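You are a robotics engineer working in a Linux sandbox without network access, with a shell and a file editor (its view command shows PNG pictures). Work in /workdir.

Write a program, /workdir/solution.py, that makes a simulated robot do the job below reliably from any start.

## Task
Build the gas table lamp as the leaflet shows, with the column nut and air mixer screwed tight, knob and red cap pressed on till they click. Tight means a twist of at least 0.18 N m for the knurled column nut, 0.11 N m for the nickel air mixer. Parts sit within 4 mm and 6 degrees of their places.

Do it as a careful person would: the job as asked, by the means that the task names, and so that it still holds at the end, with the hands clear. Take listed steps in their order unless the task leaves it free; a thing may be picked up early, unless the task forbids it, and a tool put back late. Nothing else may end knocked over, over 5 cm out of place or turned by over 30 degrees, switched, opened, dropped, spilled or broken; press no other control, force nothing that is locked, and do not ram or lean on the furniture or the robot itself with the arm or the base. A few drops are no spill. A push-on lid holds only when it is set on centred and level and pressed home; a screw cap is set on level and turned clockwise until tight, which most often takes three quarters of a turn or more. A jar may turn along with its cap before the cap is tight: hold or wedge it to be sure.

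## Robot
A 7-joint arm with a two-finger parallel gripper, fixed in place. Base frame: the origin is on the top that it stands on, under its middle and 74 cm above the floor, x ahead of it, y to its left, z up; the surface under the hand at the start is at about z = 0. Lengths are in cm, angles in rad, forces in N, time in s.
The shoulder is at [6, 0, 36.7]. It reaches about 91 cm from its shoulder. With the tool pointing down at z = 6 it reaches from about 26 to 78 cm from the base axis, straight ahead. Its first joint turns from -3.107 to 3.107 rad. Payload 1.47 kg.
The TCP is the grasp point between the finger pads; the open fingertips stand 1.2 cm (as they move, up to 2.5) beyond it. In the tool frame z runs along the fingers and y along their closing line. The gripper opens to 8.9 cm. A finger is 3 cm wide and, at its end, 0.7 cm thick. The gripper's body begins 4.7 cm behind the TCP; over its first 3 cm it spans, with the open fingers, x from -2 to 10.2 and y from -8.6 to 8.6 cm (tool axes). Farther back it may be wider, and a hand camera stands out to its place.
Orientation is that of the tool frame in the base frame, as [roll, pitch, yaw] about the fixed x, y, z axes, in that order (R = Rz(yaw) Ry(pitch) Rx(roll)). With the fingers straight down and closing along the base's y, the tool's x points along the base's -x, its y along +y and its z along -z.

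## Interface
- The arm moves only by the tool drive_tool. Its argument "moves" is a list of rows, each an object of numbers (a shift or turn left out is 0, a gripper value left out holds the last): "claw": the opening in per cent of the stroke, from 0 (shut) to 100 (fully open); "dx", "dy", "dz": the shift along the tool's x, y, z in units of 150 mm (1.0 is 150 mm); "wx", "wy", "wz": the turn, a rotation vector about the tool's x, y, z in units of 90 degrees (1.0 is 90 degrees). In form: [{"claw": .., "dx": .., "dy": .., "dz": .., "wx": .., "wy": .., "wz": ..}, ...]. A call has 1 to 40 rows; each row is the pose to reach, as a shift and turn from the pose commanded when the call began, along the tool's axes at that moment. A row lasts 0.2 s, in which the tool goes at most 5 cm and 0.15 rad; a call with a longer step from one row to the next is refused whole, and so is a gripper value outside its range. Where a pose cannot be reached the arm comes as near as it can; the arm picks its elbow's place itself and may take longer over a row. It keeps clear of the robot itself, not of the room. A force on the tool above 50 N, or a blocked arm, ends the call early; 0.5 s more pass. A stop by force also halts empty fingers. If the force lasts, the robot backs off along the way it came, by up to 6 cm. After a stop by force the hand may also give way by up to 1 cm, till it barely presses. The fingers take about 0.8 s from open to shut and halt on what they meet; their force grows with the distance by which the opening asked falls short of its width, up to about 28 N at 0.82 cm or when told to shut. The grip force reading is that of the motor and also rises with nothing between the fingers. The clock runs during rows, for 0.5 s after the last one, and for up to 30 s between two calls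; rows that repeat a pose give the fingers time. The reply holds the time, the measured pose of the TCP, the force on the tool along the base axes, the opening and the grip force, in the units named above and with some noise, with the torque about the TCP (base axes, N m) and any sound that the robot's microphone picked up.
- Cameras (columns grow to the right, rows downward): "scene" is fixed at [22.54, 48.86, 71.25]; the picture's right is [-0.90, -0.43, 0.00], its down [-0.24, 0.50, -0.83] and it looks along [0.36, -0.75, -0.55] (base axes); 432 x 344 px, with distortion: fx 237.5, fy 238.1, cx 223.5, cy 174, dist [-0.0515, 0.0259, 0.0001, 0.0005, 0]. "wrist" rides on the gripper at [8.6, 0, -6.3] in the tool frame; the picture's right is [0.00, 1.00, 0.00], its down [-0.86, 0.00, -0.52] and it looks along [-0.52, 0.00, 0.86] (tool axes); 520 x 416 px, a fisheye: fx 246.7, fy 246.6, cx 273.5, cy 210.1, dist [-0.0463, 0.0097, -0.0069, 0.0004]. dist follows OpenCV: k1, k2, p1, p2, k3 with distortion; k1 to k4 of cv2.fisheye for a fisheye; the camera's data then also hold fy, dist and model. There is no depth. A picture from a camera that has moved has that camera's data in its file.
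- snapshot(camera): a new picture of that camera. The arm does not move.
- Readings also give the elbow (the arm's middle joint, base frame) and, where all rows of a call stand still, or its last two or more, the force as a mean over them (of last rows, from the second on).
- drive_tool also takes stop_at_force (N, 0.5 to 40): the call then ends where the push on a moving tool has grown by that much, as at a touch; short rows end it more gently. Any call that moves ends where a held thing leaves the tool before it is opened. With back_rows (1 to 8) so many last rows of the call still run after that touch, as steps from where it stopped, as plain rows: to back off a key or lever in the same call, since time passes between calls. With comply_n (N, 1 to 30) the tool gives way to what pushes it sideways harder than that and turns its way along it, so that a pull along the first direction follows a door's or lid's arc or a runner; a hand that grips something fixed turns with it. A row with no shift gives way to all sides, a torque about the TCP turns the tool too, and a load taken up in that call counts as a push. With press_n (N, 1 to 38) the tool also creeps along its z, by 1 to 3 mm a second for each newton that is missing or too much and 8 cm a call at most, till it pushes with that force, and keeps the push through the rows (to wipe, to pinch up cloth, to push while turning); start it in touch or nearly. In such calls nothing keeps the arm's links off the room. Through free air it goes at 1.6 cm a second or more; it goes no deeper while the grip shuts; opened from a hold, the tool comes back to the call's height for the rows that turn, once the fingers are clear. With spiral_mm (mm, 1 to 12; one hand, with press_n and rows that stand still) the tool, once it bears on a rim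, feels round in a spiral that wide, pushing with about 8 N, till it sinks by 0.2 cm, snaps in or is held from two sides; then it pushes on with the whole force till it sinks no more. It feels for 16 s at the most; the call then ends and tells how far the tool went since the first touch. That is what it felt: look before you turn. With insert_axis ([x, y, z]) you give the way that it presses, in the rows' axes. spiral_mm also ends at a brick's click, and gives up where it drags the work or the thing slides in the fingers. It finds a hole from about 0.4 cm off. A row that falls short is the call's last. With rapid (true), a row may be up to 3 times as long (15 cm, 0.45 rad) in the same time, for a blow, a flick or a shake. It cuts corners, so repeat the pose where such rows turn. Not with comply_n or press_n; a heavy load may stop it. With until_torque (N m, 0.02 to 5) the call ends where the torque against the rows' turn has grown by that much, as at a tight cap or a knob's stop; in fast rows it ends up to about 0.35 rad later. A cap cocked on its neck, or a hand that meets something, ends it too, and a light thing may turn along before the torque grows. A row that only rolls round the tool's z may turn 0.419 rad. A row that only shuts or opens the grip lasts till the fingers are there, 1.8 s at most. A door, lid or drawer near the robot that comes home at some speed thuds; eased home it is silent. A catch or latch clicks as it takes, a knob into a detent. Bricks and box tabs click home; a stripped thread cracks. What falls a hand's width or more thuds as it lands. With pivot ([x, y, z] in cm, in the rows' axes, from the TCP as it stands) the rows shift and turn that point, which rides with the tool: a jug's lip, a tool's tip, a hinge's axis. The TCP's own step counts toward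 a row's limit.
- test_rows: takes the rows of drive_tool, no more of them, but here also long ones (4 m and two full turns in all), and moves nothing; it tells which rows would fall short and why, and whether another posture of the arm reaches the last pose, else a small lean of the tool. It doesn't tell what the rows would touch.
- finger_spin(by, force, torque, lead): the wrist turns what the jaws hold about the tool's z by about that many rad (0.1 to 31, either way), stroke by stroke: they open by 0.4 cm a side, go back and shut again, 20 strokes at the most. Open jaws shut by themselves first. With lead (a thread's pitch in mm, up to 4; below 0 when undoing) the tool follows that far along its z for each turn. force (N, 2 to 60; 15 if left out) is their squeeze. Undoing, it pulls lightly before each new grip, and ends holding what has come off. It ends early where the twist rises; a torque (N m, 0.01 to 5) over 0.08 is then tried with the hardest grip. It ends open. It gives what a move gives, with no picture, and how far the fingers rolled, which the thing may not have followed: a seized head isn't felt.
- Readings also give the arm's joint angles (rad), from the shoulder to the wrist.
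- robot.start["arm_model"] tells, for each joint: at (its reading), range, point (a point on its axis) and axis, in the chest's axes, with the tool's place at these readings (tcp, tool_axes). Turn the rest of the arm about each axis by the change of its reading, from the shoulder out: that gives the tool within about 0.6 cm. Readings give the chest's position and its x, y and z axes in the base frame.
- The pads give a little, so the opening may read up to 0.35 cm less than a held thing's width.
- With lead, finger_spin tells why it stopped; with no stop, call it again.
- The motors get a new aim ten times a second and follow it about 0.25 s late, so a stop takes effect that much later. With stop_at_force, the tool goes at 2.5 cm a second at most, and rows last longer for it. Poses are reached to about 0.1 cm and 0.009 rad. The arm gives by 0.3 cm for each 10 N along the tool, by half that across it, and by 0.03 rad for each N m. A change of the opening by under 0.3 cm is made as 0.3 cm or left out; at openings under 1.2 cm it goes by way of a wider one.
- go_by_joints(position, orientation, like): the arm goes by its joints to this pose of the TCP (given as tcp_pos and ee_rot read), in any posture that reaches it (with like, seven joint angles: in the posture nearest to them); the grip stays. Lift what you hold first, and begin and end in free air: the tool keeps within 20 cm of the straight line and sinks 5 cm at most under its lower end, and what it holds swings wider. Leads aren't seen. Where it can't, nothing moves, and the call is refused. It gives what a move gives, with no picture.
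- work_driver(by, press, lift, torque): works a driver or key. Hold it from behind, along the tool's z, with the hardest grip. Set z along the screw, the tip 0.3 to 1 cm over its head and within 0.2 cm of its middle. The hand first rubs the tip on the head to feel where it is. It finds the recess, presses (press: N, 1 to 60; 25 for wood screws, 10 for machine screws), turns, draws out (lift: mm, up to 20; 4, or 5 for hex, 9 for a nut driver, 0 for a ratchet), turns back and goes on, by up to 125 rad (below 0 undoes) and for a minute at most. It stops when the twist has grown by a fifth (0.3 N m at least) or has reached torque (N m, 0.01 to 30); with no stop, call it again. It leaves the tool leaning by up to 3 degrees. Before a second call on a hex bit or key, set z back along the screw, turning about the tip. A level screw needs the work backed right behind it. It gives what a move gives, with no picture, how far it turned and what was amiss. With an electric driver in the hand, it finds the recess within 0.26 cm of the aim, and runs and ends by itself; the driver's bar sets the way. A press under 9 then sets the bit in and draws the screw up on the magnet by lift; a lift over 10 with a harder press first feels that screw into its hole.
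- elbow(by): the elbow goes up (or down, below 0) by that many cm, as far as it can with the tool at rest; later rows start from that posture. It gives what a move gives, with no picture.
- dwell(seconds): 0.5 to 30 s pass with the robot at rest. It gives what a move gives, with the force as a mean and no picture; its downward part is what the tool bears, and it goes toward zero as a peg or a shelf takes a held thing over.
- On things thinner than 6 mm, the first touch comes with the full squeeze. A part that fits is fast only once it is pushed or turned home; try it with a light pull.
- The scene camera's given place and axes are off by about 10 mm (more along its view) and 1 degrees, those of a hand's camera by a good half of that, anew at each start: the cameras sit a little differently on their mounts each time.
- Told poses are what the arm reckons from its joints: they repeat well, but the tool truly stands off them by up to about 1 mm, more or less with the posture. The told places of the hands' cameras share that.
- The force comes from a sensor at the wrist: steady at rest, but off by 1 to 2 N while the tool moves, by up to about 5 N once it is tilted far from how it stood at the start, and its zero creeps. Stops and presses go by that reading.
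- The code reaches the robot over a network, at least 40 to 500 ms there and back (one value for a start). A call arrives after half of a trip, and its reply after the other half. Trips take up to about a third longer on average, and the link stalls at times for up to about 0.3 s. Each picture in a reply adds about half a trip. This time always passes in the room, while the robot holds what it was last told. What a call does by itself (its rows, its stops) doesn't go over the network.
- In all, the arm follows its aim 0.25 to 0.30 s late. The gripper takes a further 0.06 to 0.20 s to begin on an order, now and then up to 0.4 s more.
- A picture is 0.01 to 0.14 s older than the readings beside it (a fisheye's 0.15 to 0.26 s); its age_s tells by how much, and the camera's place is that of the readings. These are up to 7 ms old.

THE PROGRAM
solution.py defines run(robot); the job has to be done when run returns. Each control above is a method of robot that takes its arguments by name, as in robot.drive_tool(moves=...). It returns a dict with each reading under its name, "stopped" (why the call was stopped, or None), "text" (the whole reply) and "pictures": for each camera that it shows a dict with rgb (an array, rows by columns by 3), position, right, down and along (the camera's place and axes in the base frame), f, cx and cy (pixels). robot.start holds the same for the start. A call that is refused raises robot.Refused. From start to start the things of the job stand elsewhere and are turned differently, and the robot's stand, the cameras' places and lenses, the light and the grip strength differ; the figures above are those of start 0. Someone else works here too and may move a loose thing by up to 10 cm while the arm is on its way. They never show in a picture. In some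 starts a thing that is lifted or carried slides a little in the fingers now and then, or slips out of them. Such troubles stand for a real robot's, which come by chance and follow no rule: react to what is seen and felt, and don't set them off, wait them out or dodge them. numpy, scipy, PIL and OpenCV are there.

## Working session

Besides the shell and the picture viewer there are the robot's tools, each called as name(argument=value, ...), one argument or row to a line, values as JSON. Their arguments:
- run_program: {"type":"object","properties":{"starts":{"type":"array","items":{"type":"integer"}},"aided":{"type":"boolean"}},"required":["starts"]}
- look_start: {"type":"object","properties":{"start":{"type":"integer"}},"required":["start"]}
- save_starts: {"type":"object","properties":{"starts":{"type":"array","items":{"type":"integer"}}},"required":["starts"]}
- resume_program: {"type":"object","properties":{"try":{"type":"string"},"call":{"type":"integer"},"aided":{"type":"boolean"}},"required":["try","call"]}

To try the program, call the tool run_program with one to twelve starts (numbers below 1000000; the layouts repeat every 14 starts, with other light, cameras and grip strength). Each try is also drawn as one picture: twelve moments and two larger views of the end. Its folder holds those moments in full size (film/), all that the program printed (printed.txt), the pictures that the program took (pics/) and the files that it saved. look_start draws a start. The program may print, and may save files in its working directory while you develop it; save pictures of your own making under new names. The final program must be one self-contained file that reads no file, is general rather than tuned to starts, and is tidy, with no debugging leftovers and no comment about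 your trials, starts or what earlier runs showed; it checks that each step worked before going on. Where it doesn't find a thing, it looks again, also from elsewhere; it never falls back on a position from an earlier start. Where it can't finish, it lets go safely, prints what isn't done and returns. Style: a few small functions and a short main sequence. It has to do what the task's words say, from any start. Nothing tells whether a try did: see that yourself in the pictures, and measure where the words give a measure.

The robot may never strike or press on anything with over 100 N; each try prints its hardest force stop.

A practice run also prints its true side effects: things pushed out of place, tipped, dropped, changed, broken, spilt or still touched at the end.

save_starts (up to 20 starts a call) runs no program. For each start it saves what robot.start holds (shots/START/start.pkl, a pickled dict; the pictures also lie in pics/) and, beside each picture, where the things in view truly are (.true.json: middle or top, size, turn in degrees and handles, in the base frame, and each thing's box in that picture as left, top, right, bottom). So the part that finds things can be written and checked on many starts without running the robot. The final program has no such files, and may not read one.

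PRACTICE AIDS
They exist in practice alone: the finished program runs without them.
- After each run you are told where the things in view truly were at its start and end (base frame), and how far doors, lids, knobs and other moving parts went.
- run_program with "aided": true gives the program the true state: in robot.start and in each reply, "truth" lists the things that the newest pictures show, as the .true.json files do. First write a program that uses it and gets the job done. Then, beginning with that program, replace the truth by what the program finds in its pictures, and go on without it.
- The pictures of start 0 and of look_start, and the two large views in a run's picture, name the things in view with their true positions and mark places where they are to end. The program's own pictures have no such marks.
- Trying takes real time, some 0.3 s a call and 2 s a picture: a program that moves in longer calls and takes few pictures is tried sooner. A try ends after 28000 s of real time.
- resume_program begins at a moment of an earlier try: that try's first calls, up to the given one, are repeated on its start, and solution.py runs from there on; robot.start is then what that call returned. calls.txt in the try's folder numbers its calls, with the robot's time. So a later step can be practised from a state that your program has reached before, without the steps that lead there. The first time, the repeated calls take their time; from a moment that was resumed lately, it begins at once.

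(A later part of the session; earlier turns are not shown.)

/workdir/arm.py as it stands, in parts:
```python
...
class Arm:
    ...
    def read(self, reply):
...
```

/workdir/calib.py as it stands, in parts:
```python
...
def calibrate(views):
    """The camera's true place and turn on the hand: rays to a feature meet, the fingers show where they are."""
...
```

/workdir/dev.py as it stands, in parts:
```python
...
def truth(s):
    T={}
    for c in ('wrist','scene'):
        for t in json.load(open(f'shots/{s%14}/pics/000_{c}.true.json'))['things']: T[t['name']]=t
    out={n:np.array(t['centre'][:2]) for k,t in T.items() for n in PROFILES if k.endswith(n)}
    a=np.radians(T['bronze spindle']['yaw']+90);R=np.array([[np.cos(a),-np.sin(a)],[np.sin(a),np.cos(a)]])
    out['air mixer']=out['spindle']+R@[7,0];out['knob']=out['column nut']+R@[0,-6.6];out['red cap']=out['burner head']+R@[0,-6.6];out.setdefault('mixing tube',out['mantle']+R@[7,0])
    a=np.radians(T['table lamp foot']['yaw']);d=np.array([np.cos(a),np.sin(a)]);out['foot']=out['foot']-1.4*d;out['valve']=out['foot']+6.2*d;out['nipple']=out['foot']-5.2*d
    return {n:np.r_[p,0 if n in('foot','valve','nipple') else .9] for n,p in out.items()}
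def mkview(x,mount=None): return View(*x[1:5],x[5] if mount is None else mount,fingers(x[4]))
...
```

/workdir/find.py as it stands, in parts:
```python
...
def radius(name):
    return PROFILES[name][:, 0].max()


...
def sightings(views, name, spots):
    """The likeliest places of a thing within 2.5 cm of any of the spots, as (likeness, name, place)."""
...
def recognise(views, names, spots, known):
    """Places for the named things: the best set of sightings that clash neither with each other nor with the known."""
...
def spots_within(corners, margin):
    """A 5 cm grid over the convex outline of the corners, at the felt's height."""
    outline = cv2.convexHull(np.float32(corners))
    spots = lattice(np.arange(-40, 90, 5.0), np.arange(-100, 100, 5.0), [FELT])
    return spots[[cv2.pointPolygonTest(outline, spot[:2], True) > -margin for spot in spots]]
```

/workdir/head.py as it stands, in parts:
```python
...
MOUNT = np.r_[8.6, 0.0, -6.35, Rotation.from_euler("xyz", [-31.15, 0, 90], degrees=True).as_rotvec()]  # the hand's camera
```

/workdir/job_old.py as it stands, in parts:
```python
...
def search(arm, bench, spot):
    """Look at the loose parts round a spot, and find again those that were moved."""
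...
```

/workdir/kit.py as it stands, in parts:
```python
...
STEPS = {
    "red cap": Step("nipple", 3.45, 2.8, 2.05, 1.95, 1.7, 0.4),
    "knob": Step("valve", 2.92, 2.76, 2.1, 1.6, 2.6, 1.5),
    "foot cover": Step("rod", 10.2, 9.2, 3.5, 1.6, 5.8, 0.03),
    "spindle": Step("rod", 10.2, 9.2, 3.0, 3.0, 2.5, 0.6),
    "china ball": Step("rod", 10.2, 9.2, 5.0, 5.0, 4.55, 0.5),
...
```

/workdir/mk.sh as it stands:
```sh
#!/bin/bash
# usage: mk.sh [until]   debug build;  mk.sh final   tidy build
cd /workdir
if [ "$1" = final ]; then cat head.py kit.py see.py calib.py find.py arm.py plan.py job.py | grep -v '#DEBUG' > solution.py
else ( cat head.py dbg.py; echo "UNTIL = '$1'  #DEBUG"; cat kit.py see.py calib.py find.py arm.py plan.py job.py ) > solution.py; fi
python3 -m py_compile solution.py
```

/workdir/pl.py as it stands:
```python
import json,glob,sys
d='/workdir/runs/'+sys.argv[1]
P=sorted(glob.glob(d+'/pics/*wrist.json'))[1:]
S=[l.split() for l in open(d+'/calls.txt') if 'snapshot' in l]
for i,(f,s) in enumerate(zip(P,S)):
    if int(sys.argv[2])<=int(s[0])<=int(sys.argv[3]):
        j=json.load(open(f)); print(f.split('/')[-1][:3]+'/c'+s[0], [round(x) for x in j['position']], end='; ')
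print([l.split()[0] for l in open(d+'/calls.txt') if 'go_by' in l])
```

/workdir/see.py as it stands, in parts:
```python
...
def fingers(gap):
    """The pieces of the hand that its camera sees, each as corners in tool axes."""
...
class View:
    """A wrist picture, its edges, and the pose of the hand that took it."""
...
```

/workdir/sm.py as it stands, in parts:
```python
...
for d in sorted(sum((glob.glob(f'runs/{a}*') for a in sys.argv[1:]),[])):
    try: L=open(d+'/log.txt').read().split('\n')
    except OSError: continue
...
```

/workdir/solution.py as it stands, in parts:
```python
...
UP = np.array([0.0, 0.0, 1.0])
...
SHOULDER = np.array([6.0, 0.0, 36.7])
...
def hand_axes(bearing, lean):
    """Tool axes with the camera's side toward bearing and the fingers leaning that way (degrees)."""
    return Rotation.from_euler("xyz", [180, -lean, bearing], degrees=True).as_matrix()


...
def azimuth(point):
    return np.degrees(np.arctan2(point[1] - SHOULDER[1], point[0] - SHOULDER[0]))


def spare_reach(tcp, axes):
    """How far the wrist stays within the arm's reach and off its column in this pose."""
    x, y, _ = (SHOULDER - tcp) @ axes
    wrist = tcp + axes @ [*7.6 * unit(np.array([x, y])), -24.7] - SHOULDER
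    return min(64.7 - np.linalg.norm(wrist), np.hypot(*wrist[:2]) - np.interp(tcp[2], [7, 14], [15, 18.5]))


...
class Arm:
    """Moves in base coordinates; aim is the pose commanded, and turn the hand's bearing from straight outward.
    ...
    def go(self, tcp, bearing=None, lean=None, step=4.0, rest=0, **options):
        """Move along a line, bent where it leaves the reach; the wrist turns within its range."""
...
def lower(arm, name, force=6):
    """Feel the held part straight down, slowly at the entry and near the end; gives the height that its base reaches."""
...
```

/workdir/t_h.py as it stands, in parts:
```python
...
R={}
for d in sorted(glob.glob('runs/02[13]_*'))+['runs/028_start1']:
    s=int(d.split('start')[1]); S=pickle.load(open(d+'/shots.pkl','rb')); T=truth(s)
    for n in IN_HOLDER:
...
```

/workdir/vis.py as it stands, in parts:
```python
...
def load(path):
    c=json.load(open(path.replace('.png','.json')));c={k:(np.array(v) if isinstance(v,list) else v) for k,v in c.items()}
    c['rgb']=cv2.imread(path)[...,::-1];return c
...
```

View /tmp/a.png

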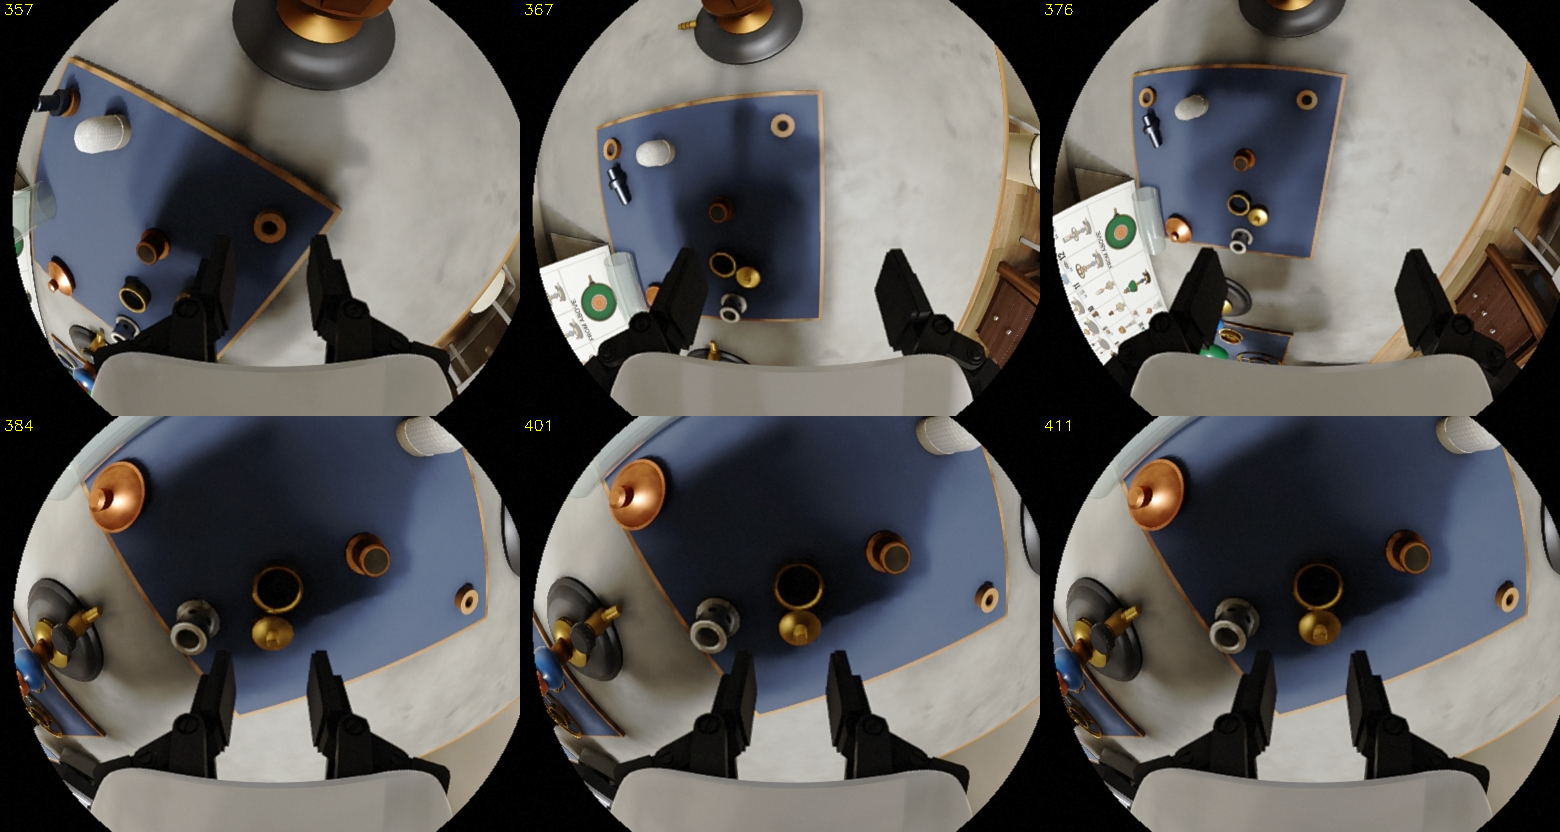

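```bash
cd /workdir && cat >> dev.py <<'EOF'
def picview(run,k,mount=MOUNT,gap=8.88):
    j=json.load(open(f'runs/{run}/pics/{k}_wrist.json')); j['rgb']=cv2.imread(f'runs/{run}/pics/{k}_wrist.png')[...,::-1].copy()
    F=np.column_stack([j['right'],j['down'],j['along']]); A=F@Rotation.from_rotvec(MOUNT[3:]).as_matrix().T
    return View(j,np.array(j['position'])-A@MOUNT[:3],A,gap,mount,fingers(gap))
def picmount(run):
    return calibrate([picview(run,f.split('/')[-1][:3]) for f in sorted(glob.glob(f'runs/{run}/pics/*wrist.json'))[1:13]])
EOF
cat > t_f.py <<'EOF'
exec(open('dev.py').read())
import pickle
run='029_start68'; m=picmount(run); print(m); T=truth(68)
for ks,names,gone in ((('348','350','352'),['column nut'],7),(('488','490','492'),['mixing tube','chimney'],8),(('528','530','532'),['mixing tube'],9)):
    V=[picview(run,k,m) for k in ks]
    known={n:T[n] for n in list(STEPS)[gone:]+['foot'] if n not in names}
    sp=spots_within([T[n][:2] for n in names+['knob']],14)
    recognise(V,names,np.vstack([sp,sp*[1,1,0]]),known); print([(round(float(a),2),n,p) for a,n,p,_ in MERITS][:6]); MERITS.clear()
# false sightings in the searches of logged runs
for d in sorted(glob.glob('runs/02[13]_*')):
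    S=pickle.load(open(d+'/shots.pkl','rb')); s=int(d.split('start')[1]); T=truth(s)
    for l in open(d+'/log.txt'):
        g=re.search(r"\* \d+ ([a-z ]+):pick search \[\('([a-z ]+)', array\((.*?)\), array\((.*?)\)",l)
        if not g: continue
        X=[x for x in S if x[0]==g[1]+':pick' and abs(x[2][2]-22)<.3 and abs(x[3][2,0])<.02][:3]
        if len(X)<3: continue
        V=[mkview(x) for x in X]; T[g[2]]=np.array(eval(g[4]))
        names=list(STEPS)[list(STEPS).index(g[1]):]
        sp=spots_within([T[g[2]][:2]],14); out=[]
        for n in STEPS:
            if radius(n)>3: continue
            best=[x for x in sightings(V,n,np.vstack([sp,sp*[1,1,0]])) if not any(np.hypot(*(x[2]-T[o])[:2])<radius(n)+radius(o)-.7 for o in names+['foot','knob','mixing tube'])]
            if best and best[0][0]>.15: out.append((n,round(float(best[0][0]),2)))
        print(d[5:],g[2],out,flush=True); break
EOF
timeout 560 python3 t_f.py; grep -ho 'search .*' runs/0{18,19,21,23,25,27,28}*/log.txt | grep -oE "', [01]\.[0-9]+\)" | tr -d "',) " | sort -n | tr '\n' ' '
```

```text
[ 8.544  0.043 -7.106 -0.429 -0.424  1.521]
[(0.31, 'column nut', array([ 21.25, -73.99,   0.9 ]))]
[(0.4, 'chimney', array([ 23.205, -81.17 ,   0.   ])), (0.4, 'mixing tube', array([ 22.267, -75.778,   0.   ])), (0.4, 'mixing tube', array([ 22.26 , -75.778,   0.   ])), (0.33, 'chimney', array([ 46.33 , -59.295,   0.9  ]))]
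[(0.57, 'mixing tube', array([ 22.188, -75.778,   0.   ])), (0.56, 'mixing tube', array([ 22.18 , -75.778,   0.   ])), (0.5, 'mixing tube', array([ 22.188, -75.778,   0.9  ])), (0.5, 'mixing tube', array([ 22.18 , -75.778,   0.9  ]))]
021_start29 spindle []
021_start39 column nut [('chimney', 0.17)]
023_start42 red cap [('chimney', 0.26)]
023_start46 spindle []
023_start47 spindle []
023_start48 shutter ring [('air mixer', 0.18), ('chimney', 0.26)]
023_start51 red cap []
0.52 0.77 0.77 0.78 0.78 0.79 0.8 0.8 0.8 0.8 0.8 0.8 0.8 0.8 0.8 0.8 0.8 0.8 0.8 0.8 0.8 0.8 0.85 0.85 0.86 0.86 0.86 0.86 0.86 0.86 0.86 0.86 0.86 0.86 0.86 0.86 0.86 0.86 0.86 0.86 0.86 0.86 0.87 0.87 0.89 0.9 0.9 0.91 0.91 0.91 0.91 0.91 0.91 0.91 0.91 0.91 0.91 0.91 0.91 0.91 0.91 0.91 0.92 0.92 0.92 0.92 0.92 0.92 0.92 0.92 0.92 0.92 0.92 0.92 0.92 0.92 0.92 0.92 0.92 0.92 0.93 0.94 0.94 0.94 0.94 0.94 0.94 0.94 0.94 0.94 0.94 0.94 0.94 0.94 0.94 0.94 0.94 0.96 0.96 0.96 0.96 0.96 0.96 0.96 0.96 0.96 0.96 0.96 0.96 0.96 0.96 0.96 0.96 0.97 0.97 0.97 0.97 0.97 0.97 0.97 0.97 0.97 0.97 0.97 0.97 0.97 0.97 0.97 0.97 0.97 0.97 0.97 0.97 0.97 0.97 0.97 0.97 0.97 0.97 0.97 0.97 0.97 0.97 0.97 0.97 0.98 0.98 0.98 0.99 0.99 0.99 0.99 0.99 0.99 0.99 0.99 0.99 0.99 0.99 0.99 0.99 0.99 0.99 1.02 1.03 1.03 1.03 1.03 1.03 1.03 1.03 1.03 1.03 1.03 1.03 1.03 1.03 1.03 1.03 1.03 1.03 1.04 1.04 1.04 1.04 1.04 1.04 1.04 1.04 1.04 1.04 1.04 1.04 1.04 1.04 1.04 1.04 1.04 1.04 1.04 1.04 1.04 1.04 1.04 1.04 1.04 1.04 1.04 1.04 1.04 1.04 1.04 1.04 1.06 1.06 1.06 1.06 1.06 1.06 1.06 1.06 1.06 1.06 1.06 1.06 1.06 1.06 1.06 1.06 1.06 1.07 1.07 1.07 1.07 1.07 1.07 1.07 1.07 1.07 1.07 1.07 1.07 1.07 1.07 1.07 1.1 1.1 1.1 1.1 1.1 1.1 1.1 1.1 1.1 1.1 1.1 1.1 1.1 1.1 1.1 1.1 1.1 1.1 1.1 1.1 1.1 1.1 1.1 1.1 1.1 1.1 1.1 1.1 1.1 1.1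 1.1 1.1 1.1 1.1 1.1 1.1 1.1 1.1 1.1 1.1 1.1 1.1 1.1 1.1 1.1 1.15 1.15 1.16 1.16 1.16 1.16 1.16 1.16 1.16 1.16 1.16 1.16 1.16 1.16 1.16 1.16 1.16 1.18 1.18 1.18 1.18 1.18 1.18 1.18 1.18 1.18 1.18 1.18 1.18 1.18 1.18 1.18 
```

```bash
cd /workdir && grep -H "search .*', 0.52)" runs/0*/log.txt | cut -c1-250; python3 pl.py 029_start65 385 420; tail -n 22 runs/029_start65/calls.txt | awk '{printf "%s:%s%s ", $1,$2,substr($4,1,1)}'; echo; grep -E 'mantle:check|carrier:(pick|gripped|put)' runs/023_start51/log.txt | sed -E 's/ M=\[[^]]*\]//; s/ F=\[[^]]*\]//' | cut -c1-200; echo; python3 pl.py 029_start63 25 130;  python3 pl.py 029_start70 25 200; grep -h -B2 'fell short' runs/0{18,19,21,23,25,27,28}*/log.txt | cut -c1-220
```

```text
runs/018_start19/log.txt:* 221 column nut:pick search [('column nut', array([ 21.32, -67.26,   0.9 ]), array([ 26.48, -73.67,   0.9 ]))] [('column nut', 0.52)]
432/c388 [26, -38, 33]; 434/c390 [30, -38, 33]; 441/c397 [34, -38, 33]; ['14', '223', '232', '256', '399']
391:908.5d 392:913.7d 393:914.6d 394:915.7d 395:918.2d 396:920.6d 397:920.8s 398:922.8d 399:925.1g 400:927.6d 401:928.5d 402:929.9d 403:931.0d 404:931.9d 405:933.0d 406:933.8d 407:934.8d 408:935.6d 409:936.5d 410:937.4d 411:938.3d 412:939.2d 
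   408 mantle:check t=921.6 [25.71, -38.34, 26.07] [3.14, -0.281, -0.922] J=[-1.54, -0.22, 0.43, 2.55, 0.28, 0.53, -0.4] g=3.72 0.1 
   409 mantle:check t=923.5 [25.74, -38.38, 27.1] [3.14, -0.002, -0.923] J=[-1.58, -0.07, 0.48, 2.28, 0.04, 0.92, -0.2] g=4.0 0.0 
* 410 mantle:check over seat -0.00 0.77 0 [([16.6, 21.6], 0)]
* 410 shade carrier:pick grip 0.00 -20 room 0.88
   411 shade carrier:pick t=926.4 [19.83, -10.2, 26.6] [-3.138, 0.347, -0.564] J=[-1.27, -0.86, 0.6, 2.78, 0.33, 1.49, -0.45] g=8.89 0.0 
   412 shade carrier:pick t=928.1 [19.81, -10.27, 16.06] [-3.141, 0.351, -0.566] J=[-1.32, -0.57, 0.82, 2.94, 0.44, 1.04, -0.4] g=8.89 0.0 
   414 shade carrier:pick t=930.0 [20.44, -9.31, 16.07] [-3.14, 0.351, -0.567] J=[-1.28, -0.58, 0.83, 2.94, 0.46, 1.05, -0.38] g=7.08 0.1 
   415 shade carrier:pick t=932.0 [19.13, -8.46, 7.04] [-3.141, 0.351, -0.567] J=[-1.38, 0.01, 0.8, 3.02, -0.02, 0.47, 0.01] g=7.08 0.0 
* 416 shade carrier:pick there shade carrier 0.98 shade carrier 0.98 shade carrier 0.86
   417 shade carrier:pick t=934.6 [19.07, -8.44, 4.25] [-3.141, 0.353, -0.567] J=[-1.27, 0.23, 0.51, 2.97, -0.52, 0.36, 0.34] g=7.08 0.2 
   418 shade carrier:pick t=936.3 [19.13, -8.5, 3.71] [-3.141, 0.351, -0.567] J=[-1.23, 0.27, 0.46, 2.96, -0.58, 0.34, 0.39] g=7.08 0.0 
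   419 shade carrier:pick t=938.2 [19.14, -8.51, 3.72] [-3.141, 0.351, -0.567] J=[-1.23, 0.27, 0.46, 2.96, -0.58, 0.34, 0.39] g=5.87 27.7 
* 419 shade carrier:pick gap 5.87 grip [ 1.09 -0.02  2.6 ]
   421 shade carrier:gripped t=940.7 [19.09, -8.49, 7.73] [-3.141, 0.351, -0.567] J=[-1.36, -0.06, 0.83, 3.03, 0.11, 0.51, -0.08] g=5.87 27.6 
   422 shade carrier:gripped t=942.0 [21.42, -8.54, 7.78] [-3.141, 0.351, -0.567] J=[-1.35, 0.01, 0.83, 2.96, 0.02, 0.52, 0.03] g=5.87 27.6 
* 422 shade carrier:put grip -10.00 -20 room 0.73
   423 shade carrier:put t=943.8 [21.39, -8.43, 26.58] [3.14, 0.349, -0.569] J=[-1.08, -0.79, 0.51, 2.77, 0.29, 1.46, -0.28] g=5.87 28.1 
   424 shade carrier:put t=946.1 [22.09, -27.66, 26.59] [-3.142, 0.344, -1.274] J=[-1.51, -0.16, 0.41, 2.35, 0.12, 1.28, 0.1] g=5.87 27.2 
   426 shade carrier:put t=948.2 [25.74, -38.48, 26.46] [-3.14, 0.347, -1.274] J=[-1.54, 0.24, 0.45, 1.93, -0.04, 1.34, 0.21] g=5.87 27.5 
* 427 shade carrier:put whole [ 25.84 -38.64   0.  ] 0.46 [0.44, 0.49]
* 427 shade carrier:put mate [ 25.77 -38.51   0.  ]

035/c26 [18, -64, 28]; 038/c28 [28, -74, 24]; 041/c31 [30, -80, 17]; 051/c38 [34, -33, 25]; 054/c41 [37, -38, 17]; 081/c63 [39, -39, 17]; 085/c66 [21, -74, 24]; 088/c69 [23, -80, 17]; 098/c77 [35, -44, 25]; 101/c80 [39, -50, 17]; 137/c111 [22, -44, 28]; 139/c113 [42, -49, 28]; 141/c115 [44, -28, 28]; 156/c128 [40, -51, 18]; ['258', '292']
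033/c26 [26, -74, 24]; 037/c29 [12, -71, 28]; 039/c31 [27, -77, 28]; 042/c33 [37, -64, 28]; 044/c35 [26, -74, 25]; 048/c38 [28, -80, 17]; 058/c46 [34, -35, 25]; 061/c49 [36, -39, 17]; 152/c128 [21, -45, 28]; 154/c130 [41, -50, 28]; 156/c132 [43, -30, 28]; 159/c134 [34, -35, 25]; 162/c137 [36, -39, 17]; 196/c168 [39, -41, 17]; 199/c171 [19, -74, 24]; 202/c174 [20, -81, 17]; 210/c181 [33, -46, 25]; 213/c184 [37, -52, 17]; ['335', '373']
* 223 column nut:stock unwound [0.34, 1.485, -1.785, 2.096, 1.398, 1.689, 3.06] [0.297, 1.457, -1.92, 2.021, 1.319, 1.81, 3.06]
   224 column nut:stock t=641.1 [34.24, -37.72, 27.93] [3.135, 0.022, 1.412] F=[-0.8, 0.2, -0.3] M=[-0.03, -0.13, 0.02] J=[0.18, 1.71, -2.07, 2.01, 1.49, 2.06, 3.06] g=3.8 0.0 out of reach, approached as far as the arm c
* 224 column nut:stock TROUBLE the arm fell short (None)
--
   52 red cap:press t=130.5 [35.18, -32.38, 7.88] [3.14, -0.004, -1.008] F=[0.0, 0.3, 0.0] M=[-0.03, 0.01, 0.01] J=[-0.68, 0.41, -0.14, 2.37, 0.15, 0.37, 0.06] g=0.0 22.9 
   53 red cap:press t=132.2 [35.29, -32.46, 7.2] [-3.141, -0.004, -1.008] F=[-0.1, 0.8, 0.9] M=[-0.06, 0.03, 0.0] J=[-0.68, 0.43, -0.14, 2.36, 0.16, 0.36, 0.06] g=0.0 22.0 stopped in row 4: the force on the tool changed 
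* 53 red cap:press TROUBLE the arm fell short (stopped in row 4: the force on the tool changed by as much as was asked; the commanded pose now lies on the row's line, as far along as the tool got)
--
   65 red cap:press t=160.4 [35.24, -32.29, 7.9] [3.141, 0.002, -1.009] F=[0.1, 0.0, 0.1] M=[-0.01, 0.03, 0.01] J=[-0.78, 0.4, -0.05, 2.37, 0.06, 0.38, 0.13] g=0.0 23.1 
   66 red cap:press t=162.1 [35.28, -32.36, 7.22] [3.141, 0.002, -1.009] F=[0.0, 0.5, 0.9] M=[-0.03, 0.03, 0.0] J=[-0.78, 0.42, -0.05, 2.36, 0.06, 0.36, 0.13] g=0.0 22.1 stopped in row 4: the force on the tool changed by
* 66 red cap:press TROUBLE the arm fell short (stopped in row 4: the force on the tool changed by as much as was asked; the commanded pose now lies on the row's line, as far along as the tool got)
--
* 146 knob:press pressed -0.44 26.00 1
   147 knob:press t=311.1 [32.95, -43.54, 7.32] [-3.14, 0.0, -1.016] F=[-0.1, 0.2, 0.0] M=[-0.03, -0.01, 0.0] J=[-1.05, 0.58, 0.03, 2.06, -0.03, 0.5, 0.02] g=0.0 20.7 
* 147 knob:press TROUBLE the arm fell short (None)
--
* 96 knob:press pressed -0.02 41.60 0
   97 knob:press t=192.7 [33.22, -45.43, 7.54] [3.141, -0.009, -1.033] F=[-0.6, 0.5, 17.3] M=[0.08, 0.06, -0.02] J=[-0.82, 0.62, -0.21, 2.0, 0.24, 0.54, -0.16] g=0.0 22.0 
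* 97 knob:press TROUBLE the arm fell short (None)
   98 knob:stock t=194.9 [33.16, -45.34, 7.62] [3.141, -0.009, -1.033] F=[-0.3, 0.0, -0.2] M=[0.01, -0.05, 0.0] J=[-0.82, 0.62, -0.21, 2.0, 0.24, 0.54, -0.16] g=3.79 0.1 
   99 knob:stock t=196.6 [32.96, -44.94, 8.38] [-3.14, -0.002, -1.033] F=[-0.3, 0.0, -0.2] M=[0.0, -0.05, -0.01] J=[-0.81, 0.59, -0.22, 2.01, 0.23, 0.56, -0.16] g=3.79 0.0 
* 99 knob:stock TROUBLE the arm fell short (None)
--
* 121 knob:press pressed 0.04 41.80 0
   122 knob:press t=237.3 [33.22, -45.65, 7.59] [-3.14, -0.004, -1.031] F=[-2.3, 4.8, 21.0] M=[0.26, 0.1, -0.03] J=[-0.79, 0.63, -0.24, 1.98, 0.27, 0.56, -0.19] g=0.0 21.8 
* 122 knob:press TROUBLE the arm fell short (None)
   123 knob:stock t=239.8 [33.19, -45.58, 7.66] [-3.14, 0.002, -1.032] F=[-0.3, 0.0, -0.2] M=[0.0, -0.06, 0.0] J=[-0.79, 0.63, -0.24, 1.98, 0.27, 0.56, -0.19] g=3.79 0.1 
   124 knob:stock t=241.3 [33.08, -45.32, 8.3] [-3.14, 0.002, -1.032] F=[-0.2, -0.1, -0.2] M=[0.02, -0.05, 0.0] J=[-0.79, 0.61, -0.25, 1.99, 0.27, 0.57, -0.18] g=3.79 0.0 
* 124 knob:stock TROUBLE the arm fell short (None)
--
* 146 knob:press pressed 0.05 42.30 0
   147 knob:press t=282.0 [33.25, -45.55, 7.6] [3.14, -0.002, -1.031] F=[-5.1, 5.8, 22.7] M=[0.35, 0.23, 0.02] J=[-0.76, 0.64, -0.27, 1.98, 0.3, 0.56, -0.21] g=0.0 22.2 
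* 147 knob:press TROUBLE the arm fell short (None)
   148 knob:stock t=284.2 [33.25, -45.54, 7.69] [3.14, -0.002, -1.03] F=[0.3, -0.1, -0.4] M=[0.03, 0.03, -0.01] J=[-0.76, 0.64, -0.27, 1.98, 0.3, 0.56, -0.21] g=3.79 0.1 
   149 knob:stock t=285.7 [33.24, -45.22, 8.44] [3.14, -0.002, -1.03] F=[-0.1, -0.3, -0.1] M=[0.06, -0.03, -0.01] J=[-0.75, 0.61, -0.28, 2.0, 0.29, 0.57, -0.2] g=3.79 0.0 
* 149 knob:stock TROUBLE the arm fell short (None)
--
* 92 knob:press grip 0.00 0 room 2.78
   93 knob:press t=178.8 [33.2, -45.42, 8.12] [-3.142, -0.15, -1.033] F=[-0.2, 0.0, -0.3] M=[-0.01, -0.03, -0.01] J=[-1.17, 0.56, 0.12, 2.13, -0.2, 0.31, 0.15] g=3.6 0.0 
* 93 knob:press TROUBLE the arm fell short (None)
```

```bash
cd /workdir && ./mk.sh final && cat >> solution.py <<'EOF'

def run(robot):
    arm = Arm(robot)
    show = lambda t: print(t, arm.tcp, round(arm.lean), np.round(arm.joints, 2), arm.stopped)
    show("start")
    r = robot.elbow(by=15); arm.read(r); show("elbow"); print(r["text"].split("\n")[-3:], r["time"])
    for z in (28, 30, 32, 34, 26, 16, 10):
        ok = arm.go(np.r_[arm.aim[:2], z]); show(ok)
EOF
sed -n '80,112p' runs/029_start63/calls.txt | awk '{printf "%s:%.1f%s ", $1,$2-p,substr($4,1,1); p=$2}'; echo; sed -n '49,128p' runs/029_start70/calls.txt | awk '{printf "%s:%.1f%s ", $1,$2-p,substr($4,1,1); p=$2}'
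```

```text
80:181.5s 81:2.2d 82:3.4d 83:1.1d 84:1.5d 85:1.5d 86:1.5d 87:1.5d 88:1.4d 89:1.1d 90:1.2d 91:1.9d 92:1.3d 93:1.4d 94:1.7d 95:1.6d 96:3.5d 97:1.5d 98:1.5d 99:1.5d 100:1.4d 101:1.4d 102:2.0d 103:1.5d 104:1.7d 105:1.5d 106:3.2d 107:1.7d 108:2.1d 109:1.4d 110:4.1d 111:0.3s 112:4.6d 
49:116.4s 50:1.9d 51:2.8d 52:0.9d 53:0.8d 54:1.0d 55:3.0d 56:0.8d 57:0.8d 58:1.0d 59:2.9d 60:1.0d 61:0.8d 62:1.1d 63:3.0d 64:0.8d 65:0.9d 66:1.2d 67:1.0d 68:1.1d 69:3.0d 70:0.9d 71:0.8d 72:1.0d 73:2.6d 74:0.9d 75:0.8d 76:1.0d 77:1.1d 78:1.0d 79:1.0d 80:3.0d 81:0.9d 82:0.8d 83:1.2d 84:1.1d 85:2.8d 86:0.8d 87:0.8d 88:1.2d 89:1.1d 90:2.7d 91:0.8d 92:0.8d 93:1.3d 94:2.9d 95:0.8d 96:0.8d 97:1.3d 98:2.4d 99:0.8d 100:0.8d 101:1.2d 102:2.8d 103:0.8d 104:0.9d 105:1.2d 106:1.0d 107:2.7d 108:0.8d 109:0.9d 110:1.2d 111:1.0d 112:1.1d 113:2.8d 114:0.8d 115:0.8d 116:1.3d 117:3.0d 118:0.8d 119:0.8d 120:1.3d 121:1.0d 122:2.6d 123:0.8d 124:0.8d 125:1.7d 126:1.4d 127:3.8d 128:0.1s 
```

resume_program(
  try="029_start65",
  call=400,
)

```text
start 65: the program ran to its end; ended at 936 s after 8 calls; force stops 0; side effects: none; picture: runs/030_start65/film.png
truly, at the start (base frame, cm): table lamp foot middle [25.8, -40.0, 5.1], turned -93.0 degrees; brass foot cover middle [16.8, -22.8, 1.6], turned -90.0 degrees; bronze spindle middle [16.3, -54.0, 1.9], turned -90.0 degrees; blue china ball middle [30.4, -61.2, 2.4], turned -90.0 degrees; copper collar middle [16.3, -60.6, 1.4], turned -90.0 degrees; air shutter ring middle [23.3, -60.6, 1.7], turned -90.0 degrees; blued mixing tube middle [37.3, -73.8, 3.3], turned -90.0 degrees; pierced gallery middle [26.8, -22.8, 1.8], turned -90.0 degrees; bronze burner head middle [23.3, -67.2, 1.9], turned -90.0 degrees; white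 lamp mantle middle [30.3, -73.8, 3.4], turned -90.0 degrees; shade carrier middle [19.2, -8.5, 1.5], turned -90.0 degrees; glass chimney middle [38.0, -62.6, 5.9], turned -90.0 degrees; green glass shade middle [34.4, -8.5, 4.3], turned -90.0 degrees; nickel shade crown middle [36.8, -22.8, 1.5], turned -90.0 degrees; copper smoke cowl middle [33.8, -54.0, 2.5], turned -90.0 degrees; knurled column nut middle [16.3, -67.2, 2.2], turned -90.0 degrees
truly, at the end (base frame, cm): table lamp foot middle [25.7, -39.9, 5.1], turned -93.0 degrees; brass foot cover middle [25.9, -38.6, 2.3], turned -89.0 degrees; blue china ball middle [25.8, -38.5, 6.5], turned 26.0 degrees; pierced gallery middle [25.8, -38.6, 15.5], turned -105.0 degrees; white lamp mantle middle [25.7, -38.6, 19.1], turned -65.0 degrees; shade carrier middle [19.2, -8.5, 1.5], turned -90.0 degrees; glass chimney middle [38.0, -62.6, 5.9], turned -90.0 degrees; green glass shade middle [34.4, -8.5, 4.3], turned -90.0 degrees; nickel shade crown middle [36.8, -22.8, 1.5], turned -90.0 degrees; copper smoke cowl middle [33.8, -54.0, 2.5], turned -90.0 degrees; black gas knob middle [25.5, -44.7, 3.2], turned -75.0 degrees; lamp shade parts board middle [26.8, -14.0, 0.5], turned -90.0 degrees; lantern plinth middle [21.8, 11.0, 6.9], turned -90.0 degrees; gas governor body middle [40.8, 11.0, 3.2], turned -90.0 degrees; gas table lamp leaflet middle [52.6, -40.5, 13.3], turned -89.0 degrees
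start [20.89 -8.56 26.53] -20 [-0.94 -0.76  0.38  2.79  0.21  1.44 -0.2 ] None
elbow [20.9  -8.61 26.57] -20 [-0.84 -0.74  0.29  2.79  0.16  1.43 -0.14] None
['out of reach, approached as far as the arm can: row 1', 'chest position: [-0.01, 0.0, 36.69]', 'chest axes: [[1.0, 0.0, 0.0], [0.0, 1.0, 0.0], [0.0, 0.0, 1.0]]'] 928.7
True [20.9  -8.61 27.99] -20 [-0.86 -0.76  0.29  2.76  0.16  1.48 -0.16] None
False [20.93 -8.63 28.39] -20 [-0.86 -0.76  0.29  2.74  0.16  1.49 -0.16] None
False [20.91 -8.63 28.69] -20 [-0.86 -0.77  0.29  2.74  0.16  1.5  -0.16] None
False [20.9  -8.61 28.98] -20 [-0.86 -0.77  0.29  2.73  0.16  1.51 -0.16] None
True [20.93 -8.64 26.  ] -20 [-0.86 -0.73  0.3   2.8   0.17  1.41 -0.15] None
True [20.88 -8.58 16.07] -20 [-0.85 -0.45  0.36  2.96  0.19  0.98 -0.12] None
True [20.89 -8.63 10.04] -20 [-0.9  -0.14  0.4   2.98  0.12  0.65 -0.05] None
```

```bash
cd /workdir && ./mk.sh final && cat >> solution.py <<'EOF'

def run(robot):
    arm = Arm(robot)
    def test(tcp, axes):
        turn = Rotation.from_matrix(arm.aim_axes.T @ axes).as_rotvec() / (np.pi / 2)
        row = (100, *(tcp - arm.aim) @ arm.aim_axes / 15, *turn)
        return robot.test_rows(moves=[dict(zip(("claw", "dx", "dy", "dz", "wx", "wy", "wz"), map(float, row)))])["text"]
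    print(test(arm.aim + 6 * UP, arm.aim_axes)); print(test(arm.aim - 6 * UP, arm.aim_axes))
    b = azimuth(arm.tcp); d = hand_axes(b, 0)[:, 0]
    for turn, lean in ((0,-24), (0,-20), (0,-12), (0,0), (100,0), (50,-20)):
        out = []
        for z in (16, 22, 27, 32, 37, 43):
            for r in range(12, 40):
                if "short" not in (t := test(np.r_[SHOULDER[:2], z] + r * d, hand_axes(b + turn, lean))) or "no row" in t.lower() or "none" in t.lower(): break
            r0 = next(r0 for r0 in range(8, 40) if spare_reach(np.r_[SHOULDER[:2], z] + r0 * d, hand_axes(b + turn, lean)) >= 0)
            out.append((z, r, r0))
        print(turn, lean, out)
EOF
python3 - <<'EOF'
import pickle
m=pickle.load(open('/workdir/shots/0/start.pkl','rb'))['arm_model']
print(str(m)[:1500])
EOF
```

```text
{'at': [-0.86149, -0.22689, 0.05672, 2.2054, 0.01414, 1.16204, 2.33054], 'range': [[-3.05433, 3.05433], [-2.02458, 2.05949], [-3.05433, 3.05433], [-0.05236, 3.15905], [-3.05433, 3.05433], [-1.65806, 3.10669], [-3.05433, 3.05433]], 'point': [[6.0, 0.0, 0.0], [6.0, 0.0, 0.0], [1.71, 5.0, 28.55], [5.26, 1.32, 29.73], [29.09, -23.65, 23.26], [29.09, -23.65, 23.26], [34.32, -29.17, 13.56]], 'axis': [[0.0, 0.0, 1.0], [0.7589, 0.6512, 0.0], [-0.1465, 0.1707, 0.9744], [0.7217, 0.6921, -0.0127], [0.6317, -0.666, -0.3967], [0.7257, 0.6881, 0.0003], [0.0007, -0.0004, -1.0]], 'slides': [False, False, False, False, False, False, False], 'tcp': [34.33, -29.17, -1.42], 'tool_axes': [[-1.0, 0.001, -0.0007], [0.001, 1.0, -0.0004], [0.0007, -0.0004, -1.0]]}
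```

resume_program(
  try="029_start65",
  call=400,
)

```text
start 65: the program ran to its end; ended at 991 s after 353 calls; force stops 0; side effects: none; picture: runs/031_start65/film.png
truly, at the start (base frame, cm): table lamp foot middle [25.8, -40.0, 5.1], turned -93.0 degrees; brass foot cover middle [16.8, -22.8, 1.6], turned -90.0 degrees; bronze spindle middle [16.3, -54.0, 1.9], turned -90.0 degrees; blue china ball middle [30.4, -61.2, 2.4], turned -90.0 degrees; copper collar middle [16.3, -60.6, 1.4], turned -90.0 degrees; air shutter ring middle [23.3, -60.6, 1.7], turned -90.0 degrees; blued mixing tube middle [37.3, -73.8, 3.3], turned -90.0 degrees; pierced gallery middle [26.8, -22.8, 1.8], turned -90.0 degrees; bronze burner head middle [23.3, -67.2, 1.9], turned -90.0 degrees; white lamp mantle middle [30.3, -73.8, 3.4], turned -90.0 degrees; shade carrier middle [19.2, -8.5, 1.5], turned -90.0 degrees; glass chimney middle [38.0, -62.6, 5.9], turned -90.0 degrees; green glass shade middle [34.4, -8.5, 4.3], turned -90.0 degrees; nickel shade crown middle [36.8, -22.8, 1.5], turned -90.0 degrees; copper smoke cowl middle [33.8, -54.0, 2.5], turned -90.0 degrees; knurled column nut middle [16.3, -67.2, 2.2], turned -90.0 degrees
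truly, at the end (base frame, cm): table lamp foot middle [25.7, -39.9, 5.1], turned -93.0 degrees; brass foot cover middle [25.9, -38.6, 2.3], turned -89.0 degrees; blue china ball middle [25.8, -38.5, 6.5], turned 26.0 degrees; pierced gallery middle [25.8, -38.6, 15.5], turned -105.0 degrees; white lamp mantle middle [25.7, -38.6, 19.1], turned -65.0 degrees; shade carrier middle [19.2, -8.5, 1.5], turned -90.0 degrees; glass chimney middle [38.0, -62.6, 5.9], turned -90.0 degrees; green glass shade middle [34.4, -8.5, 4.3], turned -90.0 degrees; nickel shade crown middle [36.8, -22.8, 1.5], turned -90.0 degrees; copper smoke cowl middle [33.8, -54.0, 2.5], turned -90.0 degrees; black gas knob middle [25.5, -44.7, 3.2], turned -75.0 degrees; lamp shade parts board middle [26.8, -14.0, 0.5], turned -90.0 degrees; lantern plinth middle [21.8, 11.0, 6.9], turned -90.0 degrees; gas governor body middle [40.8, 11.0, 3.2], turned -90.0 degrees
would fall short: row 1 (row 1: the arm would meet the robot's body; short by 3.7 cm and 0.0 rad; another posture of the arm reaches the last pose)
every row is in reach
0 -24 [(16, 12, 16), (22, 14, 16), (27, 15, 16), (32, 16, 16), (37, 17, 16), (43, 17, 16)]
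0 -20 [(16, 13, 18), (22, 16, 18), (27, 17, 18), (32, 18, 18), (37, 19, 18), (43, 19, 18)]
0 -12 [(16, 16, 21), (22, 19, 21), (27, 21, 21), (32, 22, 21), (37, 22, 21), (43, 23, 21)]
0 0 [(16, 21, 27), (22, 24, 27), (27, 26, 27), (32, 27, 27), (37, 28, 27), (43, 28, 27)]
100 0 [(16, 22, 27), (22, 25, 27), (27, 26, 27), (32, 28, 27), (37, 28, 27), (43, 28, 27)]
50 -20 [(16, 16, 20), (22, 18, 20), (27, 20, 20), (32, 22, 20), (37, 22, 20), (43, 22, 19)]
```

```bash
cd /workdir && ./mk.sh final && wc -l *.py && cat head.py kit.py
```

```text
   133 arm.py
    45 ba.py
    41 cal1.py
    63 calib.py
    18 catch.py
     5 const0.py
    15 dbg.py
    29 dev.py
    19 e1.py
    25 e2.py
    33 e3.py
    14 e4.py
    36 e5.py
     6 ed.py
    88 find.py
    26 head.py
   452 job.py
   280 job_old.py
    69 kit.py
    32 lib0.py
    19 m1.py
     6 mont.py
    34 pfit.py
     8 pl.py
    49 plan.py
    59 prof.py
    12 prof2.py
     9 q3.py
   139 see.py
     9 sh.py
    28 sm.py
   983 solution.py
    12 t1.py
     6 t2.py
    22 t3.py
     7 t4.py
    26 t5.py
    10 t6.py
     9 t7.py
    34 t_cal.py
    13 t_cal2.py
    33 t_conf.py
    24 t_f.py
    24 t_find.py
    20 t_gal.py
    15 t_h.py
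    15 t_plan.py
     9 t_rec.py
     8 t_v.py
    33 vis.py
    43 x.py
  3147 total
"""Builds the gas table lamp from its kit, in the leaflet's order.

Every part is a solid of revolution, so it is found by laying its contour on the edges in wrist pictures. It is then
picked up, lined up over the lamp, felt down onto its seat, pressed or screwed home where it needs that, and looked at.
Lengths are in cm, forces in N, bearings and leans in degrees.
"""
import collections
import contextlib
import itertools
import re

import cv2
import numpy as np
from scipy.optimize import least_squares, milp
from scipy.spatial.transform import Rotation

UP = np.array([0.0, 0.0, 1.0])
FLAT = np.eye(3)[:2]

# ---------------------------------------------------------------- the robot

SHOULDER = np.array([6.0, 0.0, 36.7])
PLATE = (14.0, 13.5)  # how far its base plate may reach ahead and to each side
OPEN = 8.88
GIVE = 0.03  # cm that the arm yields for each newton
MOUNT = np.r_[8.6, 0.0, -6.35, Rotation.from_euler("xyz", [-31.15, 0, 90], degrees=True).as_rotvec()]  # the hand's camera

# ---------------------------------------------------------------- the kit

# Half cross-sections as "radius,height": up the outside, over the top, down the bore.
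PROFILES = {name: np.array([corner.split(",") for corner in text.split()], float) for name, text in {
    "foot": "6.58,0 6.58,.55 6,.9 5.5,1.2 3,1.5 .46,1.6 .46,10 .4,10.2 0,10.2 0,0",
    "rod": ".46,6 .46,10 .4,10.2 0,10.2 0,6",
    "valve": ".9,.8 .9,3.05 .5,3.05 .5,.8",
    "nipple": ".73,1.3 .73,2 .42,2 .42,3.2 .27,3.42 0,3.45 0,1.3",
    "holder": "1.15,0 1.15,1.15 .7,1.15 .7,0",
    "red cap": ".85,0 .85,1.7 0,1.9 0,0",
    "knob": ".35,0 .35,1.2 .6,1.2 .6,2 1.3,2 1.3,2.9 0,3 0,0",
    "foot cover": "2.89,0 2.89,.65 1.8,1.13 .5,1.38 .5,0",
    "spindle": "1.3,0 1.3,.2 1.06,.45 1.28,1 1.08,1.6 1.22,1.8 1.22,2 .49,2 .49,0",
    "china ball": "1.1,0 1.85,.55 2.2,1.1 2.28,1.5 2.2,1.9 1.85,2.45 1.1,3 .5,3 .5,0",
    "collar": "1.38,0 1.4,.9 1.2,1 .52,.98 .52,0",
    "column nut": "1.3,0 1.3,1.33 .4,1.6 .4,2.35 .27,2.6 0,2.6 0,0",
    "air mixer": "1.6,0 1.6,.35 1.18,.37 1.18,2.78 .78,2.78 .7,0",
    "shutter ring": "1.48,0 1.5,1.6 1.24,1.57 1.24,0",
    "mixing tube": ".7,0 .7,1 1.18,1 1.18,2.3 .7,2.35 .7,4.75 .48,4.8 .48,0",
    "gallery": "2.95,0 2.95,.33 2.55,.33 2.55,1.62 2.3,1.62 2.28,.33 .7,.33 .7,0",
    "burner head": "1.33,0 1.35,.4 .98,.4 .98,1.9 .75,2 .75,0",
    "mantle": "1.34,0 1.35,1.18 1.25,1.2 1.2,3.5 .95,4.2 .55,4.75 0,5 0,0",
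    "shade carrier": "6.48,0 6.5,.8 6.32,.75 6.2,.3 5.52,.3 5.52,0 2.95,0 2.95,1.12 2.58,1.12 2.58,0",
    "chimney": "2.2,0 2.2,10 1.97,10 1.97,0",
    "shade": "6.14,0 5.95,1.4 5.45,2.65 4.75,3.7 3.8,4.55 2.6,5.15 2.57,6.75 2.3,6.8 2.3,0",
    "shade crown": "2.95,0 2.95,1 2.85,1.2 2.28,1.2 2.28,0",
    "smoke cowl": "1.9,0 1.9,.8 2.4,.8 2.4,1.08 .68,2.05 .68,2.98 0,3.2 0,0",
}.items()}

# How a thing shows: the strength of its contour, then log red/green, log green/blue and log green.
LOOKS = {
    "foot": (.65, .11, .14, 3.9), "red cap": (.66, .95, .24, 4.1), "knob": (.40, .09, .09, 3.7),
    "foot cover": (.73, .20, .60, 4.9), "spindle": (.60, .31, .52, 4.5), "china ball": (.70, -.56, -.46, 4.0),
    "collar": (.69, .32, .21, 4.7), "column nut": (.55, .18, .49, 4.8), "air mixer": (.54, .03, .05, 4.9),
    "shutter ring": (.58, .10, .29, 4.4), "mixing tube": (.40, .05, -.01, 3.5), "gallery": (.53, .16, .50, 5.0),
    "burner head": (.55, .38, .49, 4.1), "mantle": (.50, .04, .07, 5.1), "shade carrier": (.55, .12, .36, 4.8),
    "chimney": (.35, -.05, -.04, 4.6), "shade": (.53, -.93, .58, 4.4), "shade crown": (.68, .04, .04, 4.4),
    "smoke cowl": (.59, .52, .60, 4.5),
}
IN_HOLDER = ("knob", "mixing tube")
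FITTINGS = {"valve": 6.2, "nipple": -5.2}  # their places on a line through the foot's axis
FELT = 0.9  # the trays' thickness

# The leaflet's order. With its base at the height entry a part meets the piece it goes onto; below inside it has
# gone in, at rest it is let go and at seat it is home. It is gripped where it has this width, floor over its base.
Step = collections.namedtuple("Step", "onto entry inside rest seat width floor")
STEPS = {
    "red cap": Step("nipple", 3.45, 2.8, 2.05, 1.95, 1.7, 0.4),
    "knob": Step("valve", 2.92, 2.76, 2.1, 1.6, 2.6, 1.5),
    "foot cover": Step("rod", 10.2, 9.2, 3.5, 1.6, 5.8, 0.03),
    "spindle": Step("rod", 10.2, 9.2, 3.0, 3.0, 2.5, 0.6),
    "china ball": Step("rod", 10.2, 9.2, 5.0, 5.0, 4.55, 0.5),
    "collar": Step("rod", 10.2, 9.2, 8.0, 8.0, 2.8, 0.1),
    "column nut": Step("rod", 10.2, 9.83, 9.57, 9.0, 2.6, 0.3),
    "air mixer": Step("column nut", 11.6, 11.22, 10.96, 10.6, 2.4, 0.7),
    "shutter ring": Step("air mixer", 13.4, 12.4, 11.0, 11.0, 3.0, 0.25),
    "mixing tube": Step("air mixer", 13.4, 12.95, 12.4, 12.4, 1.4, 2.6),
    "gallery": Step("mixing tube", 17.2, 16.2, 14.7, 14.7, 5.15, 0.5),
    "burner head": Step("mixing tube", 17.2, 16.75, 16.2, 16.2, 2.0, 0.7),
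    "mantle": Step("burner head", 18.2, 17.5, 16.6, 16.6, 2.7, 0.2),
    "shade carrier": Step("gallery", 16.35, 15.85, 15.1, 15.1, 5.9, 0.33),
    "chimney": Step("gallery", 16.35, 15.85, 15.1, 15.1, 4.4, 7.5),
    "shade": Step("chimney", 19.9, 18.9, 15.3, 15.3, 5.35, 5.4),
    "shade crown": Step("chimney", 25.1, 24.1, 21.2, 21.2, 5.9, 0.1),
    "smoke cowl": Step("chimney", 25.1, 24.7, 24.3, 24.3, 1.4, 2.1),
}
PRESSED = ("red cap", "knob")
TORQUES = {"column nut": 0.26, "air mixer": 0.16}
```

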